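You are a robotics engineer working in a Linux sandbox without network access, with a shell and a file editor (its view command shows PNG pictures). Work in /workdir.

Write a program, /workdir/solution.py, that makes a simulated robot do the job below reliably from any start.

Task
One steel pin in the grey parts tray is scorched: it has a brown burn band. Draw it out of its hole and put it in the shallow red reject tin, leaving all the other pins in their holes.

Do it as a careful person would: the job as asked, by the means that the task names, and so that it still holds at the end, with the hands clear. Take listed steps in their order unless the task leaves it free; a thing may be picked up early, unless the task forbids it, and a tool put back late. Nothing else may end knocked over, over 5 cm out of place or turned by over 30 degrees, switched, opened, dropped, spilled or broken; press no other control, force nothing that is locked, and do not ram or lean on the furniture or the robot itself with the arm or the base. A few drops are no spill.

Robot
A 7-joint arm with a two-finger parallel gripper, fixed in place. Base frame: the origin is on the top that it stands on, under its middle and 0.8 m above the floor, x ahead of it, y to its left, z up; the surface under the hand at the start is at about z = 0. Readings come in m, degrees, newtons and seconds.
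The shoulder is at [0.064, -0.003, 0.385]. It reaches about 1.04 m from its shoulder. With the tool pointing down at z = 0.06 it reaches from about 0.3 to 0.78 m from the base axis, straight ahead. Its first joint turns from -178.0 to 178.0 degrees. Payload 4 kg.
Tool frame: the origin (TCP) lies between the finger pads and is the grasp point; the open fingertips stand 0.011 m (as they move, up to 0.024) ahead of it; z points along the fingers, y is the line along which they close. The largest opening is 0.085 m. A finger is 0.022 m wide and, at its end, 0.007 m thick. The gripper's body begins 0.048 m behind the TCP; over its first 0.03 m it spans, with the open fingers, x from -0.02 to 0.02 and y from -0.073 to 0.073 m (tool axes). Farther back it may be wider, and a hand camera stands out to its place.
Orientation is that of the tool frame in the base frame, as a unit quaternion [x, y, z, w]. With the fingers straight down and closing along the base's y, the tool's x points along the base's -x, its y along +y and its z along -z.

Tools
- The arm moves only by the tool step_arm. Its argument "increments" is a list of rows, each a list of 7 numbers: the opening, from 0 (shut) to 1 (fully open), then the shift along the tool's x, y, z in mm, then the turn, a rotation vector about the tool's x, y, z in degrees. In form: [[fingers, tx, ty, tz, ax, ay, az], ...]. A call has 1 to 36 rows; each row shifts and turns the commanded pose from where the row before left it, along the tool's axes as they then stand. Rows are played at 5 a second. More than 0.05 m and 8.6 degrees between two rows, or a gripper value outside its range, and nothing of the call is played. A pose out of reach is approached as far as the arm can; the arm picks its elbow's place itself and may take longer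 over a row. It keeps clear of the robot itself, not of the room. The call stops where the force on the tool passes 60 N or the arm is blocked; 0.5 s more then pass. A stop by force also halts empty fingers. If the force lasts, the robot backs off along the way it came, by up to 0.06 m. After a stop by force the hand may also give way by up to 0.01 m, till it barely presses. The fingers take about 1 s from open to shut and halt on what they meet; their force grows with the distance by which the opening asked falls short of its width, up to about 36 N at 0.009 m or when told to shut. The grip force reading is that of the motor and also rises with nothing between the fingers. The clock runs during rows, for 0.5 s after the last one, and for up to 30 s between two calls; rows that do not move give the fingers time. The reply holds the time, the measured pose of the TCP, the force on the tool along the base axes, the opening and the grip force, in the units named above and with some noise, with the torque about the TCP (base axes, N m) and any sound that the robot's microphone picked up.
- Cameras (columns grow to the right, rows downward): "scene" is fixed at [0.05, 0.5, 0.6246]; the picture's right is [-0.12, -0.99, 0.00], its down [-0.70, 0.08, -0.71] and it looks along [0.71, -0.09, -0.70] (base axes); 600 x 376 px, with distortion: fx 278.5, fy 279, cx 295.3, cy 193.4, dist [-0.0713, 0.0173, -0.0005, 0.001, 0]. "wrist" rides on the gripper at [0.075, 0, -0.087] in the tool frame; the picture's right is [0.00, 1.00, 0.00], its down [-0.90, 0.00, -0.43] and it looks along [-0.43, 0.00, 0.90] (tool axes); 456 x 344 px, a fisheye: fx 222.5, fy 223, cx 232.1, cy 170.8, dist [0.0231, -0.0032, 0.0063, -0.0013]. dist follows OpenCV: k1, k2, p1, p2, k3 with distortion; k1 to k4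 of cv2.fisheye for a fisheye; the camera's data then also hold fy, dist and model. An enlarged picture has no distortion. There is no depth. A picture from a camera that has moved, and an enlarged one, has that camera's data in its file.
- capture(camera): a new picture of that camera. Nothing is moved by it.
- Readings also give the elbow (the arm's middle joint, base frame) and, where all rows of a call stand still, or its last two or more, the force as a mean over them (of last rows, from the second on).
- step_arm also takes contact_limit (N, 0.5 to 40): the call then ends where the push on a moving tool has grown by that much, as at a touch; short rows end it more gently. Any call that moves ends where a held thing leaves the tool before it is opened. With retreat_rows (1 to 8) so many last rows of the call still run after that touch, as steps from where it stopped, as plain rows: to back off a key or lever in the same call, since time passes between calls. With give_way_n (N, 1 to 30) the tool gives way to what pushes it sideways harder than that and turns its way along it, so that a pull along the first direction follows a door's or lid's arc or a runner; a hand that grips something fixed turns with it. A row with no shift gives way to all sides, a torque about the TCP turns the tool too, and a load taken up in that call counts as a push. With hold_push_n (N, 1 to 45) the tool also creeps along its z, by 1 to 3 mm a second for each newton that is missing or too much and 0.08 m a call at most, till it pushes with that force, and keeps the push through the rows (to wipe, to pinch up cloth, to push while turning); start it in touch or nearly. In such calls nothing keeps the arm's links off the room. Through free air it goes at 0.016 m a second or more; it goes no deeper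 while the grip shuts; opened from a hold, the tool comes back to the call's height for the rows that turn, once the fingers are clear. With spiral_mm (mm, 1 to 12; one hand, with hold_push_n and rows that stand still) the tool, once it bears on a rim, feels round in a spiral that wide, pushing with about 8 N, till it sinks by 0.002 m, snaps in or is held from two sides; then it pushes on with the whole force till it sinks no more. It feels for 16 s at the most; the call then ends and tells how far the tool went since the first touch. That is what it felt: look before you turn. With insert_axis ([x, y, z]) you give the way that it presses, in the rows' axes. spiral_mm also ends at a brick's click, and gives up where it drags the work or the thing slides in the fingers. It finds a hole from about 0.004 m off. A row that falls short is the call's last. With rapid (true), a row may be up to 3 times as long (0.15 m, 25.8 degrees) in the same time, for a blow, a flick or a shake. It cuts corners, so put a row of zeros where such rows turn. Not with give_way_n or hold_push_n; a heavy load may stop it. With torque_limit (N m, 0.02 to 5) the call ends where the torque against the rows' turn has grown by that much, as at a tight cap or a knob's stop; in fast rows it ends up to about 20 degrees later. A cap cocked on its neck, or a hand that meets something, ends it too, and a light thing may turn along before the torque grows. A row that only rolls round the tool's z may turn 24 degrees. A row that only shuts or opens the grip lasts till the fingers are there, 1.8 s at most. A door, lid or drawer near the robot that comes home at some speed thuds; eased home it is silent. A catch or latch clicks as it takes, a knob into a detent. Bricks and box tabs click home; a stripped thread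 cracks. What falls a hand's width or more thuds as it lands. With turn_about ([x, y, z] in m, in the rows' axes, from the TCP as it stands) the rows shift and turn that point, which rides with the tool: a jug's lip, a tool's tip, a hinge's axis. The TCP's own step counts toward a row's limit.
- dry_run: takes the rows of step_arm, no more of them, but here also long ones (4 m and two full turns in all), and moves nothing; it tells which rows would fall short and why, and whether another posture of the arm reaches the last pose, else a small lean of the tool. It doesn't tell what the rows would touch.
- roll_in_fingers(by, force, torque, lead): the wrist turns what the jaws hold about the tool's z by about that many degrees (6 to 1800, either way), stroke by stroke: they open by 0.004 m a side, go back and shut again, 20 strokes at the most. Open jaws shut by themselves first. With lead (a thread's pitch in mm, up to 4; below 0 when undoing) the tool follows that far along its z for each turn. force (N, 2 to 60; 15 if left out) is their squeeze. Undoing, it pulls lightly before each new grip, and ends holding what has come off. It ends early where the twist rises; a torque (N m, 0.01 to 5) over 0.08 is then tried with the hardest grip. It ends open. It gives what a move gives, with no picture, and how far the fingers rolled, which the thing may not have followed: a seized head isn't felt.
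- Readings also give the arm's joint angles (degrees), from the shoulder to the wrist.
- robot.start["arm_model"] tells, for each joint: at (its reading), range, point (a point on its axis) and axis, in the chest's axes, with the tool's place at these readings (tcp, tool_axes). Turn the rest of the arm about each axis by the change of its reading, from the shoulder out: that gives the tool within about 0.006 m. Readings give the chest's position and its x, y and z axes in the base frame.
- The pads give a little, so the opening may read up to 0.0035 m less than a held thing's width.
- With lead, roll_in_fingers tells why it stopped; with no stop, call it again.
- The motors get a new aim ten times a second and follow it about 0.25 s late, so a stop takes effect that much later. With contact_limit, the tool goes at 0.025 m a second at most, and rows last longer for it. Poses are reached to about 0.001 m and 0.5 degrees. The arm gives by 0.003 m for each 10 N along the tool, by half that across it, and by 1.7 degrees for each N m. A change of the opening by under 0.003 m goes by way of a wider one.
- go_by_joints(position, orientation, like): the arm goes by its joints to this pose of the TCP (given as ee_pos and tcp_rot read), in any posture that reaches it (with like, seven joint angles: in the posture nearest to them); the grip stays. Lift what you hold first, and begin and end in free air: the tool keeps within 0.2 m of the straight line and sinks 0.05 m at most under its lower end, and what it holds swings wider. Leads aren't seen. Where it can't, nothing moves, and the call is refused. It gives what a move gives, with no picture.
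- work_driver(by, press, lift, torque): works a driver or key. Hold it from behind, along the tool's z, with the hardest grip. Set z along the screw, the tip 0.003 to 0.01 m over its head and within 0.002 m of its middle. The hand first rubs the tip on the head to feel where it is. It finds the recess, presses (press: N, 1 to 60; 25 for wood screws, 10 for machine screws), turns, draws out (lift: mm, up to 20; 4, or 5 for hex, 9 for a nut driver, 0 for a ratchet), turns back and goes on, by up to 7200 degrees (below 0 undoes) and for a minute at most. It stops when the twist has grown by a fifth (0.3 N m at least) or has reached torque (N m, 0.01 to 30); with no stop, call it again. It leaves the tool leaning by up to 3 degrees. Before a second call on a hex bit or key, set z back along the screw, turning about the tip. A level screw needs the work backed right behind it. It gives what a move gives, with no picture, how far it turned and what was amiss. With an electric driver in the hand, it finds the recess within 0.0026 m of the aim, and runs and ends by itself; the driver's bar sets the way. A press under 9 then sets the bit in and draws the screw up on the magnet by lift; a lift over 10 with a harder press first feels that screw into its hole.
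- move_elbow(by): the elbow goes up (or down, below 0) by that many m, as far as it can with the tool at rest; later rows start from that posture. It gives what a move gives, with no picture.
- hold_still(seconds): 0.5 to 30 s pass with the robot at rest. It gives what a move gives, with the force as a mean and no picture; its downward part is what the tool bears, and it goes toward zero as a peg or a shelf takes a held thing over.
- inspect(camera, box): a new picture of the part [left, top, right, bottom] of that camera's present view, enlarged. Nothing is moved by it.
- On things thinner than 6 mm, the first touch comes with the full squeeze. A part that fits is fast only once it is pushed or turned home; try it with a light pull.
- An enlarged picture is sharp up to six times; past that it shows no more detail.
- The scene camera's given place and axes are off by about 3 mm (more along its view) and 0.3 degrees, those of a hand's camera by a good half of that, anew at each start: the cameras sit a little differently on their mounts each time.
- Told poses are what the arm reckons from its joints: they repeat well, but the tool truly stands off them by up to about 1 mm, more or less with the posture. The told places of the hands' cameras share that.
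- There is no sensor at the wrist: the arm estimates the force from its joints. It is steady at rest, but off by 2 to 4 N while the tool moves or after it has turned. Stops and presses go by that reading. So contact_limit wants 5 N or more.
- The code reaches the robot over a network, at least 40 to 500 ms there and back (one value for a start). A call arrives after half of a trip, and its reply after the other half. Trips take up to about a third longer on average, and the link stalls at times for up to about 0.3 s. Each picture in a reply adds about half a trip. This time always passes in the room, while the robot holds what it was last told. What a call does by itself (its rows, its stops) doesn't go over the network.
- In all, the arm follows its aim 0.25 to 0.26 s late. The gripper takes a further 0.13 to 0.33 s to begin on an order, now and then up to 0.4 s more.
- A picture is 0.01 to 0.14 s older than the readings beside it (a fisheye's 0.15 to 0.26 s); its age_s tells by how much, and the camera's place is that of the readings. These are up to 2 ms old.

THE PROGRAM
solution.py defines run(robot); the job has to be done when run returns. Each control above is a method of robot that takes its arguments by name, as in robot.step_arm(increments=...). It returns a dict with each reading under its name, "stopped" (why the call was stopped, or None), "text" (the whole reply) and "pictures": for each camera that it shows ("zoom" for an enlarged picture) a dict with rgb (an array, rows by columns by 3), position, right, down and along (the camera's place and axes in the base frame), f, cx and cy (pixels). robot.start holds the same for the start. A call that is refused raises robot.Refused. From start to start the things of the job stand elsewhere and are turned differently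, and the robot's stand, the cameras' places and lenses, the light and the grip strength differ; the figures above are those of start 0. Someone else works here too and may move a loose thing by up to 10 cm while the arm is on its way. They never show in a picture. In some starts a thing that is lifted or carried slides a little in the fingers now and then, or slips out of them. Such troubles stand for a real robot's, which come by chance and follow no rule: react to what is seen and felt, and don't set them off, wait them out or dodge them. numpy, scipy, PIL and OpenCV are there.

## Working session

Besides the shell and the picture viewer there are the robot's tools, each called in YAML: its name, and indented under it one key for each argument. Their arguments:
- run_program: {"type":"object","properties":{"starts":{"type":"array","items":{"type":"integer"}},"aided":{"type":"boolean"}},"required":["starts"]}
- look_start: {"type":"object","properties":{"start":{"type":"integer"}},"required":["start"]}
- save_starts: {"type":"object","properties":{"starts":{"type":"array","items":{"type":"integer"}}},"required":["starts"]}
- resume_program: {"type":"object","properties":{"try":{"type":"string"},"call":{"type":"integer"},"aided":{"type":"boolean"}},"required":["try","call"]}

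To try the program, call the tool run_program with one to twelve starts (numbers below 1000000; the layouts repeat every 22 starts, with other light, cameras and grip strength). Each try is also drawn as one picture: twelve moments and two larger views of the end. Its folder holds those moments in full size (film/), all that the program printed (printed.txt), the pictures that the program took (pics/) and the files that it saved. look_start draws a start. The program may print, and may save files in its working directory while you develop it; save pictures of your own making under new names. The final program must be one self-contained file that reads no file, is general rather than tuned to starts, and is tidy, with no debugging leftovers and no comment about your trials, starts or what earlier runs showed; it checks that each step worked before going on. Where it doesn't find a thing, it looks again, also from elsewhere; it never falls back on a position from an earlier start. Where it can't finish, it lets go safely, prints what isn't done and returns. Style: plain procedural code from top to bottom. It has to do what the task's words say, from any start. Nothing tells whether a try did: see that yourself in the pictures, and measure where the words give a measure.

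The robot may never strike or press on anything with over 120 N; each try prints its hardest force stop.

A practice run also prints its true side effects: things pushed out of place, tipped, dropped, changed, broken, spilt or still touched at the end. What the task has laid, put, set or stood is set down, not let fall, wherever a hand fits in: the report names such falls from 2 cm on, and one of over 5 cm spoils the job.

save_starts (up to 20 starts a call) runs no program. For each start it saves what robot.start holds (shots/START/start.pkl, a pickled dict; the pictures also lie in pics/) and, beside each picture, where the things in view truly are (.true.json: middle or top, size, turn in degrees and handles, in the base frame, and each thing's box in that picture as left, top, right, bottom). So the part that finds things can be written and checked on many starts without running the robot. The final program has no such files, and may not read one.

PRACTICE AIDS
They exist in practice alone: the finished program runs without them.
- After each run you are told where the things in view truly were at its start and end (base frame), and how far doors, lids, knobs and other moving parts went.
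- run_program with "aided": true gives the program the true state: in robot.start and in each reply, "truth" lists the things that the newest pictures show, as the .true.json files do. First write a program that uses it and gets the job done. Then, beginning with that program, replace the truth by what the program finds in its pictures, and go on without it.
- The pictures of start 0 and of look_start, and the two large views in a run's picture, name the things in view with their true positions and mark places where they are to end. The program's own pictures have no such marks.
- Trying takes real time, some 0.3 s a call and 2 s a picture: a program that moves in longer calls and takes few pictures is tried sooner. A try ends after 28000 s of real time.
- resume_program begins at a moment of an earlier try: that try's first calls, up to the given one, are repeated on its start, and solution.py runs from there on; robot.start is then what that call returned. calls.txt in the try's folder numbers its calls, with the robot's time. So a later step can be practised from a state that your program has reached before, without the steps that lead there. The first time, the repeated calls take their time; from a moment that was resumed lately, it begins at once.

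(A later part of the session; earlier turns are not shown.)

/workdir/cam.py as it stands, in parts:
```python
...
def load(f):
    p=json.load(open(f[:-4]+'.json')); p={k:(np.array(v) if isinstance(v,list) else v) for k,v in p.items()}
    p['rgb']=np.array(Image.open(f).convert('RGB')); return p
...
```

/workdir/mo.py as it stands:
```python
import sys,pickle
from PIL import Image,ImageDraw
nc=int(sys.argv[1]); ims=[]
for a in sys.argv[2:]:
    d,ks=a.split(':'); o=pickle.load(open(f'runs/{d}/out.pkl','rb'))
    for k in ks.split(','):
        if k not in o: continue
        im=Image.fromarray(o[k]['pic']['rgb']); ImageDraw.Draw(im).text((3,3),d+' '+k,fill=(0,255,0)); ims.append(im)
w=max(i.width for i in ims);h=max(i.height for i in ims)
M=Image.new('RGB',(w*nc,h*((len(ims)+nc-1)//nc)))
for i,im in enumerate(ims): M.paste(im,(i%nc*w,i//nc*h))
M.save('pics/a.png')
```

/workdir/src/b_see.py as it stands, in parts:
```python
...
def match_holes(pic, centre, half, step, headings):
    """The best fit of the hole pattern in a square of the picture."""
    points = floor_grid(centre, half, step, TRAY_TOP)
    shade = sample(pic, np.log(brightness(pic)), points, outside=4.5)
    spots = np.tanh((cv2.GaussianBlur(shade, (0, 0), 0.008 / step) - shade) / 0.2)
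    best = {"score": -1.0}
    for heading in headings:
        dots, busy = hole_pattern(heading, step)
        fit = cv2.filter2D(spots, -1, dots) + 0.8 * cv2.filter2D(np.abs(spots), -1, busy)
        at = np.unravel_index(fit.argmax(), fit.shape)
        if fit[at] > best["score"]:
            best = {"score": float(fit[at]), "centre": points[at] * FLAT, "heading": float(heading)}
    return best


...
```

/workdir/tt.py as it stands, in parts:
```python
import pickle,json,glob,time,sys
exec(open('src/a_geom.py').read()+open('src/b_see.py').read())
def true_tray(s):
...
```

```bash
cd /workdir && python tt.py
```

```text
 0 0.81    -2     2   0.0 T  3    1    4   1 |0.60   -10    -4   0.0 T  2   -1   -2  -0
 1 0.41  -364  -230  -1.0 T  2   -4   -0   0 |0.63    18   -38  -0.5 T  3   -5   -1   0 |0.92    -4    -2  -0.5 
 2 0.55  -413  -277   0.0 T  2    7    2  -0 |0.54    -2    -6  -1.0 T  0   -1   -1  -0 |0.94    -2    -2   0.0 
 3 0.80    17    68   0.0 T  2    4   -0   0 |0.80    -6    -2  -0.5 T  1   -3    0   2 |0.96    -4     0   0.0  | T  1    2    0  -1 | T  2    1   -0   0
 4 1.32    -2     0   0.0 T  2    0    1   0 |0.38  -115    30   0.5 T  2   -6   -2   0 |0.89    -4    -2  -0.5 
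 5 0.98    -2     0   0.0 T  5    1   -2   1 |0.48    -0   -40  -0.5 T 58  -25   37 -25 |0.81     0    -4  -1.0  | T  2    2   -1  -0 | T 20   10   -5   0
 6 0.96     0     4   0.5 T  1    0    2   1 |0.61    16    -4  -0.5 T  1   -1   -2   0 |0.90    -2    -4  -0.5  | T  1   -0   -1   1 | T  1   -0   -1   0
 7 1.18     4    -2   0.5 T  1    4   -1  -0 |0.72    -2    -2  -0.5 T  2    1   -3   1 |0.99    -4     0   0.0  | T  1   -1   -1   1 | T  0   -1   -1   0
 8 0.95     2    -2  -0.5 T  1    5    0  -0 |0.73    -3    22  -0.5 T 38   38  -34 -89
 9 1.21     2    -4   0.5 T  1    7   -3  -0 |0.48  -104    -6   0.5 T  1   -0   -6  -0 |1.03    -2    -4   0.0 
10 1.00     4    -4  -0.5 T  3   -0    0  -1 |0.36  -109    28   0.0 T  2   -1   -3   0 |0.89    -2     0  -0.5 
11 0.53    28    12   0.5 T  2   11   12  -1 |0.75    -4    -4   0.0 T  3   -0   -5  -1
12 0.41  -145    33   1.0 T  2   -0    1   0 |0.73    -2    -2   0.5 T  2   -3   -2   0 |0.76    -6    -4  -0.5 
13 0.59   -84    -2   0.0 T  1   -1   -1  -0 |0.56    -8    -8  -0.5 T  2   -2   -3  -0 |0.87    -4    -4  -0.5  | T  1   -2   -1   0
14 1.20    -4     4   0.0 T  2   -0    5   1 |0.73     2   -34  -0.5 T 55   49    7  70 |0.89     2    -2  -0.5  | T  2    3   -2   1 | T  2    2   -1  -0
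15 0.58   -73    27  -1.5 T  2   -3   -8   0 |0.95     0    -6  -0.5 T  3   -5   -2  -0 |0.98    -6    -2  -0.5  | T  3    2    4   0 | T 31   16   13  -0
16 0.74    -0   -34   0.0 T  2    0   -1   0 |0.61    -6    -8  -0.5 T  3    1  -12   1 |0.87     0    -6  -0.5  | T  4   -2   -4   0 | T  4   -2   -2   0
17 0.86    -4    -6   0.0 T  2   -3   -4  -0 |0.42  -106    -2  -0.5 T  1   -2    0  -0 |0.93    -4    -2  -0.5 
18 1.06     0    -2   0.0 T  2   -1   -2   0 |0.52    -4    -4  -0.5 T  1   -3   -3   0 |0.81    -4    -4  -0.5 
19 0.84    -6     2  -0.5 T  4    6    4   1 |0.32  -280    13  89.5 T  2    2   -5  -0 |0.93     0     0  -0.5  | T  4    2    1   0 | T  5    1   -0   1
20 1.02     4   -36  -0.5 T  2    2   -2  -1 |0.65    -2    -4   0.0 T 20  -18   27 -63 |0.93    -2    -2  -0.5  | T  3   -1   -1  -1 | T  1    0   -1  -0
21 0.57    10    10  -0.5 T  6   -4    9  -2 |0.34  -421  -295 140.5 T  3   -4   -2  -0 |0.86    -6    -4  -0.5  | T  2   -0    1  -1 | T 19   -9    8  -2
222.19174671173096
```

```bash
cd /workdir && python mo.py 4 006_start13:over,overz,near,pre,at,lift,tin,endz && cat shots/0/pics/000_scene.true.json | head -c 2500
```

```text
{"time_s": 0.0, "things": [{"name": "scorched pin", "centre": [0.501, 0.614, 0.056], "size": [0.012, 0.012, 0.065], "yaw": 57.0, "tilt": 0, "foot_top_z": [0.023, 0.088], "box": [226, 225, 233, 240]}, {"name": "reject tin", "centre": [0.314, 0.505, 0.018], "size": [0.13, 0.09, 0.035], "yaw": 26.0, "tilt": 0, "foot_top_z": [0.0, 0.035], "box": [247, 271, 310, 344]}, {"name": "pin rack", "centre": [0.23, 0.315, 0.013], "size": [0.125, 0.075, 0.025], "yaw": 0.0, "tilt": 0, "foot_top_z": [0.0, 0.025], "box": [346, 301, 403, 372]}, {"name": "broken pin stub", "centre": [0.301, 0.49, 0.01], "size": [0.012, 0.012, 0.024],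 "yaw": 6.0, "tilt": 90, "foot_top_z": [0.003, 0.017], "box": [280, 309, 291, 316]}, {"name": "broken pin stub", "centre": [0.275, 0.497, 0.01], "size": [0.012, 0.012, 0.021], "yaw": 40.0, "tilt": 90, "foot_top_z": [0.003, 0.017], "box": [278, 320, 288, 330]}, {"name": "broken pin stub", "centre": [0.324, 0.517, 0.01], "size": [0.012, 0.012, 0.027], "yaw": 32.0, "tilt": 90, "foot_top_z": [0.003, 0.017], "box": [267, 298, 278, 309]}, {"name": "broken pin stub", "centre": [0.353, 0.512, 0.01], "size": [0.012, 0.012, 0.03], "yaw": 17.0, "tilt": 90, "foot_top_z": [0.003, 0.017], "box": [267, 287, 280, 297]}, {"name": "steel pin", "centre": [0.521, 0.614, 0.056], "size": [0.012, 0.012, 0.065], "yaw": 94.0, "tilt": 0, "foot_top_z": [0.023, 0.088], "box": [227, 219, 233, 233]}, {"name": "steel pin", "centre": [0.5, 0.646, 0.056], "size": [0.012, 0.012, 0.065], "yaw": 47.0, "tilt": 0, "foot_top_z": [0.023, 0.088], "box": [213, 226, 221, 241]}, {"name": "steel pin", "centre": [0.541, 0.615, 0.056], "size": [0.012, 0.012, 0.065], "yaw": 131.0, "tilt": 0, "foot_top_z": [0.023, 0.088], "box": [227, 213, 233, 227]}, {"name": "steel pin", "centre": [0.521, 0.646, 0.056], "size": [0.012, 0.012, 0.065], "yaw": 84.0, "tilt": 0, "foot_top_z": [0.023, 0.088], "box": [214, 220, 221, 235]}, {"name": "steel pin", "centre": [0.562, 0.615, 0.056], "size": [0.012, 0.012, 0.065], "yaw": 168.0, "tilt": 0, "foot_top_z": [0.023, 0.088], "box": [227, 207, 233, 221]}, {"name": "steel pin", "centre": [0.5, 0.678, 0.056], "size": [0.012, 0.012, 0.065], "yaw": 37.0, "tilt": 0, "foot_top_z": [0.023, 0.088], "box": [200, 228, 208, 242]}, {"name": "steel pin", "centre": [0.541, 0.647, 0.056], "size": [0.012, 0.012, 0.065], "yaw": 121.0, "tilt": 0, "foot_top_z": [0.023, 0.088], "box": [215, 214, 222, 229]}]}
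```

View /workdir/pics/a.png

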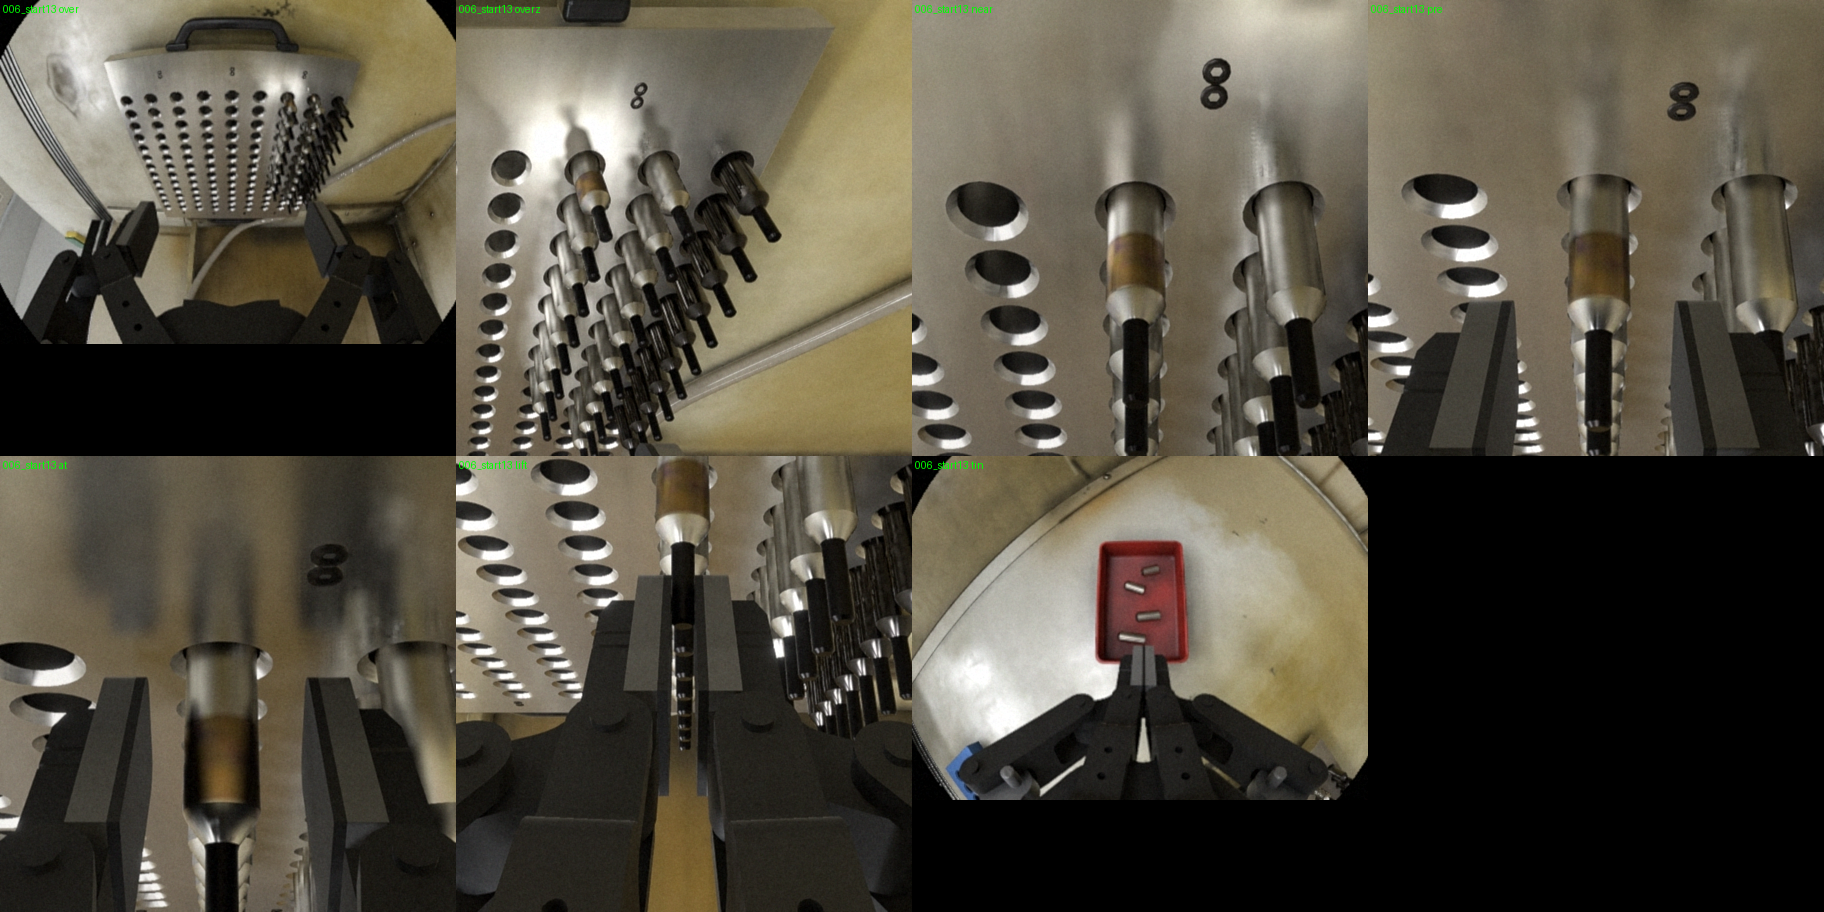

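View /workdir/start0/pics/000_scene.png

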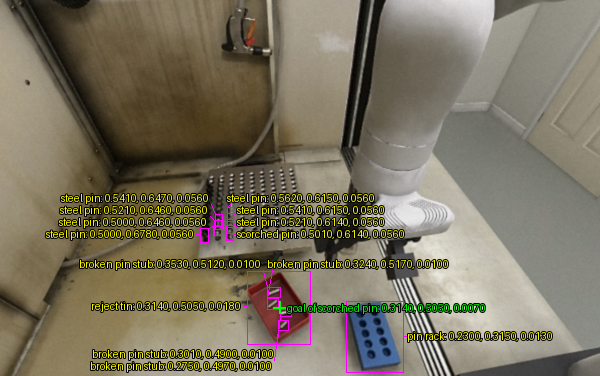

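```bash
cd /workdir && python - <<'E'
s=open('src/b_see.py').read()
s=s.replace("fit = cv2.filter2D(spots, -1, dots) + 0.8 * cv2.filter2D(np.abs(spots), -1, busy)","fit = cv2.filter2D(spots, -1, dots) * (0.5 + cv2.filter2D(np.abs(spots), -1, busy))")
open('src/b_see.py','w').write(s)
E
(python tt.py > tt.out 2>&1 &) ; python tp.py; cat tt.out
python - <<'E'
import pickle,json,numpy as np
for s in range(22):
    d=pickle.load(open(f'/workdir/shots/{s}/start.pkl','rb'))
    T={t['name']:t for c in('scene','wrist') for t in json.load(open(f'/workdir/shots/{s}/pics/000_{c}.true.json'))['things']}
    az=lambda p:(round(np.degrees(np.arctan2(p[1],p[0]-0.06))),round(np.hypot(p[1],p[0]-0.06),2))
    pin=np.array(T.get('scorched pin',{'centre':[.501,.614,.056]})['centre']); t=np.array(T['reject tin']['centre'])-pin
    if pin[1]<0: t=np.array([-t[1],t[0],0])
    print(s,'start',*az(d['ee_pos']),d['ee_pos'][2],'j',d['joint angles'][0],d['joint angles'][6],'tin',*az(T['reject tin']['centre']),'pin',*az(pin),pin[2],t[:2].round(2))
print(d.keys())
E
```

```text
5_start14 over 47/20 overz 60/25 near 64/17 pre 65/19 end 34/16 endz 48/9 [60 3.7 1.3 1.2 t1/0]
5_start19 over 55/15 overz 55/19 near 68/16 pre 69/16 end 65/13 endz 63/12 [62 -1.3 2.0 1.3 t1/0]
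5_start20 over 62/25 overz 54/25 near 62/21 pre 63/22 end 49/26 endz 56/12 [58 1.9 1.0 -0.8 t0/0]
5_start3 over 56/18 overz 52/25 near 67/18 pre 66/19 end 56/14 endz 57/15 [60 3.1 1.2 -2.8 t1/0]
5_start5 over 48/19 overz 54/16 near 71/19 pre 70/18 end 63/26 endz 21/15 [65 4.0 -0.5 -3.1 t1/0]
5_start7 over 56/18 overz 56/19 near 74/11 pre 72/16 end 51/14 endz 54/13 [65 0.6 0.8 -0.1 t2/0]
6_start13 over 44/21 overz 55/20 near 68/17 pre 70/13 [65 0.3 -0.7 -3.0 t0/0]
6_start15 over 50/21 overz 51/23! near 70/14 pre 71/20 end 33/13 endz 53/8 [59 -1.3 0.4 -3.3 t1/0]
6_start16 over 45/17! overz 52/15 near 70/16 pre 72/12 end 54/16 endz 61/16 [64 4.2 -3.1 -3.2 t1/0]
6_start20 over 52/22 overz 55/27 near 59/21 pre 62/22 end 50/21 endz 71/17 [56 2.2 1.3 -0.1 t3/0]
6_start21 extra 39/16 over 51/16 overz 48/19 near 71/10 pre 72/11 end 59/17 endz 70/16 [63 2.2 -0.5 -3.8 t2/0]
6_start6 over 53/19 overz 51/20 near 68/16 pre 69/13 end 58/22 endz 64/16 [63 -0.2 -1.5 0.3 t1/0]
8_start1 over 63/25 overz 54/24 near 65/18 pre 71/20 far0 65/18 farz0 63/16 mid0 72/18 midz0 68/8 pre0 51/13 [64 0.9 -0.7 -1.1 t0/0] [66 1.2 0.4 -2.5 t88/90]
8_start10 over 48/18 overz 54/17 near 71/15 pre 73/16 far0 57/17 farz0 66/18 mid0 50/18 midz0 56/21 pre0 77/16 far1 41/21 farz1 61/5 mid1 31/19 midz1 44/10 pre1 84/18 [63 1.6 0.6 -1.3 t1/0] [59 1.2 0.1 -0.7 t1/0] [52 2.8 -0.1 -2.7 t1/0]
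8_start12 over 49/19 overz 56/16 near 73/17 pre 74/14 far0 55/15 farz0 68/12 mid0 68/17 midz0 74/7 pre0 51/13 [65 2.6 -0.8 -3.4 t0/0] [70 -1.2 -2.1 2.1 t90/90]
8_start17 over 47/20 overz 55/24 near 72/18 pre 71/20 far0 59/15 farz0 64/21 mid0 56/21 midz0 57/18 pre0 75/19 far1 63/18 farz1 58/8 mid1 57/19! midz1 60/4 pre1 71/9 [63 -0.1 1.5 -1.1 t2/0] [62 -0.9 1.1 -0.8 t0/0] [82 -2.4 1.1 1.3 t91/90]
8_start18 over 44/18 overz 56/17 near 71/17 pre 73/26 far0 49/39 farz0 72/18 mid0 64/17 midz0 70/17 pre0 56/25 far1 58/23 farz1 55/10 mid1 53/28 midz1 66/9 pre1 67/7 far2 61/33 farz2 56/8 mid2 55/28! midz2 53/8 pre2 73/5 far3 60/19 farz3 62/8 mid3 37/23 midz3 62/15 pre3 42/14 [63 -1.1 -1.4 1.4 t1/0] [71 1.1 0.4 -2.5 t90/90] [60 1.0 -0.8 -2.4 t89/90] [61 -1.7 -0.9 2.2 t91/90] [60 -1.2 -0.2 0.0 t88/90]
8_start2 over 48/19 overz 51/23 near 72/18 pre 70/12 far0 26/26! farz0 14/17 mid0 15/15! midz0 5/6! pre0 48/17 [63 0.2 -1.3 0.8 t2/0] [0 -24.4 4.5 65.4 t151/90]
8_start4 over 52/19 overz 56/17 near 69/17 pre 71/12 far0 43/18 farz0 60/18 mid0 50/22 midz0 59/16 pre0 66/14 [61 0.3 -0.2 -0.4 t0/0] [59 1.8 0.2 -3.6 t45/47]
8_start9 over 52/20 overz 54/22 near 70/16 pre 66/18 far0 58/20 farz0 65/16 mid0 56/20 midz0 52/15 pre0 70/18 far1 63/16 farz1 81/6 mid1 80/15 midz1 85/8 pre1 53/4 [64 1.0 -1.7 -0.5 t1/0] [63 1.0 -2.0 -0.0 t2/0] [83 -0.2 -1.6 3.3 t95/90]
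184.661306142807
 0 0.43    -2     2   0.0 T  3    1    4   1 |0.26   -10    -4   0.0 T  2   -1   -2  -0
 1 0.12  -405  -277  -1.0 T  2   -4   -0   0 |0.29    18   -38  -0.5 T  3   -5   -1   0 |0.51    -4    -4  -0.5 
 2 0.16  -136     0   0.5 T  2    7    2  -0 |0.23    -2    -6  -1.0 T  0   -1   -1  -0 |0.54    -2    -2   0.0 
 3 0.41    17    68   0.0 T  2    4   -0   0 |0.41    -6    -2  -0.5 T  1   -3    0   2 |0.54    -4     0   0.0  | T  1    2    0  -1 | T  2    1   -0   0
 4 0.91    -2     0   0.0 T  2    0    1   0 |0.12  -114    -2   0.0 T  2   -6   -2   0 |0.48    -4    -2  -0.5 
 5 0.57    -2     0   0.0 T  5    1   -2   1 |0.18    -2   -40  -1.0 T 58  -25   37 -25 |0.42     0    -4  -1.0  | T  2    2   -1  -0 | T 20   10   -5   0
 6 0.56     0     4   0.5 T  1    0    2   1 |0.30    -4    -4  -0.5 T  1   -1   -2   0 |0.50    -2    -4  -0.5  | T  1   -0   -1   1 | T  1   -0   -1   0
 7 0.77     4    -2   0.5 T  1    4   -1  -0 |0.36    -2    -2  -0.5 T  2    1   -3   1 |0.57    -4     0   0.0  | T  1   -1   -1   1 | T  0   -1   -1   0
 8 0.54     2    -2  -0.5 T  1    5    0  -0 |0.34    -5   -42  -0.5 T 38   38  -34 -89
 9 0.80     2    -4   0.5 T  1    7   -3  -0 |0.19  -104    -6   0.5 T  1   -0   -6  -0 |0.62    -2    -4   0.0 
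10 0.60     4    -4  -0.5 T  3   -0    0  -1 |0.10  -110    -4   0.5 T  2   -1   -3   0 |0.49    -2    -2  -0.5 
11 0.23    28    12   0.5 T  2   11   12  -1 |0.38    -4    -4   0.0 T  3   -0   -5  -1
12 0.11  -145    33   1.0 T  2   -0    1   0 |0.37    -2    -2   0.5 T  2   -3   -2   0 |0.37    -6    -4   0.0 
13 0.25   -84    -2   0.0 T  1   -1   -1  -0 |0.25    -8    -8  -1.0 T  2   -2   -3  -0 |0.48    -4    -4  -0.5  | T  1   -2   -1   0
14 0.77    16     4   0.0 T  2   -0    5   1 |0.38     2   -34  -0.5 T 55   49    7  70 |0.50     2    -2  -0.5  | T  2    3   -2   1 | T  2    2   -1  -0
15 0.23   -76    -5   0.0 T  2   -3   -8   0 |0.54     0    -6  -0.5 T  3   -5   -2  -0 |0.57    -6    -2  -0.5  | T  3    2    4   0 | T 31   16   13  -0
16 0.38    -0   -34   0.0 T  2    0   -1   0 |0.27    -6    -8  -0.5 T  3    1  -12   1 |0.46     0    -6  -0.5  | T  4   -2   -4   0 | T  4   -2   -2   0
17 0.47    -4    -6   0.0 T  2   -3   -4  -0 |0.15  -106    -2  -0.5 T  1   -2    0  -0 |0.53    -4    -2  -0.5 
18 0.64     0    -2   0.0 T  2   -1   -2   0 |0.22    -4    -4  -0.5 T  1   -3   -3   0 |0.43    -4    -4  -0.5 
19 0.47    -6     2  -0.5 T  4    6    4   1 |0.07  -504   315  88.5 T  2    2   -5  -0 |0.53     0     0  -0.5  | T  4    2    1   0 | T  5    1   -0   1
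20 0.60     4   -36  -0.5 T  2    2   -2  -1 |0.29    -2    -4   0.0 T 20  -18   27 -63 |0.53    -2    -2  -0.5  | T  3   -1   -1  -1 | T  1    0   -1  -0
21 0.24    -8     8  -0.5 T  6   -4    9  -2 |0.07  -243   -62  97.0 T  3   -4   -2  -0 |0.45    -6    -4  -0.5  | T  2   -0    1  -1 | T 19   -9    8  -2
183.52213191986084
0 start 61 0.42 0.2703 j 54.5 114.7 tin 63 0.57 pin 54 0.76 0.056 [-0.19 -0.11]
1 start -60 0.41 0.3448 j -56.2 -118.6 tin -29 0.63 pin -45 0.78 0.056 [-0.25 -0.01]
2 start 84 0.44 0.3141 j 78.3 93.6 tin 64 0.57 pin 54 0.76 0.056 [-0.19 -0.1 ]
3 start -25 0.55 0.2736 j -7.2 -138.3 tin -30 0.6 pin -45 0.78 0.056 [-0.26 -0.03]
4 start 100 0.47 0.3189 j 94.6 76.7 tin 78 0.61 pin 58 0.73 0.056 [-0.27 -0.02]
5 start -71 0.47 0.3118 j -68.9 -107.3 tin -27 0.47 pin -45 0.78 0.056 [-0.34 -0.14]
6 start 69 0.45 0.3517 j 65.6 109.3 tin 78 0.61 pin 54 0.76 0.056 [-0.31 -0.01]
7 start 69 0.43 0.2754 j 63.9 108.0 tin 83 0.59 pin 58 0.73 0.056 [-0.32 -0.03]
8 start 35 0.39 0.3111 j 18.9 136.8 tin 83 0.7 pin 58 0.73 0.056 [-0.31  0.08]
9 start 95 0.46 0.2926 j 89.3 82.0 tin 83 0.67 pin 58 0.73 0.056 [-0.31  0.05]
10 start 89 0.46 0.272 j 82.1 86.4 tin 77 0.67 pin 54 0.76 0.056 [-0.3   0.04]
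11 start 58 0.43 0.3641 j 54.0 120.5 tin 64 0.63 pin 54 0.76 0.056 [-0.17 -0.05]
12 start -46 0.5 0.3412 j -44.1 -131.7 tin -31 0.62 pin -45 0.78 0.056 [-0.23 -0.02]
13 start 88 0.42 0.3384 j 84.1 89.8 tin 84 0.64 pin 58 0.73 0.056 [-0.32  0.03]
14 start 17 0.49 0.2962 j -9.6 139.4 tin 70 0.53 pin 54 0.76 0.056 [-0.26 -0.11]
15 start -28 0.5 0.2879 j -12.2 -138.3 tin -27 0.69 pin -45 0.78 0.056 [-0.24  0.07]
16 start 59 0.43 0.3443 j 55.5 119.6 tin 79 0.71 pin 54 0.76 0.056 [-0.31  0.08]
17 start 85 0.49 0.2764 j 78.7 89.9 tin 82 0.61 pin 54 0.76 0.056 [-0.35 -0.01]
18 start 60 0.43 0.348 j 56.3 118.3 tin 67 0.67 pin 54 0.76 0.056 [-0.18  0.  ]
19 start 9 0.48 0.2967 j -21.6 143.6 tin -30 0.64 pin -45 0.78 0.056 [-0.24  0.  ]
20 start -66 0.54 0.2745 j -58.5 -107.5 tin -24 0.51 pin -45 0.78 0.056 [-0.34 -0.08]
21 start 95 0.51 0.2956 j 90.4 81.5 tin 79 0.6 pin 54 0.76 0.056 [-0.32 -0.03]
dict_keys(['stopped', 'text', 'clock', 'ee_pos', 'tcp_rot', 'ft_force', 'wrist_torque', 'opening', 'gripper_force', 'joint angles', 'elbow', 'chest position', 'chest axes', 'pictures', 'arm_model'])
```

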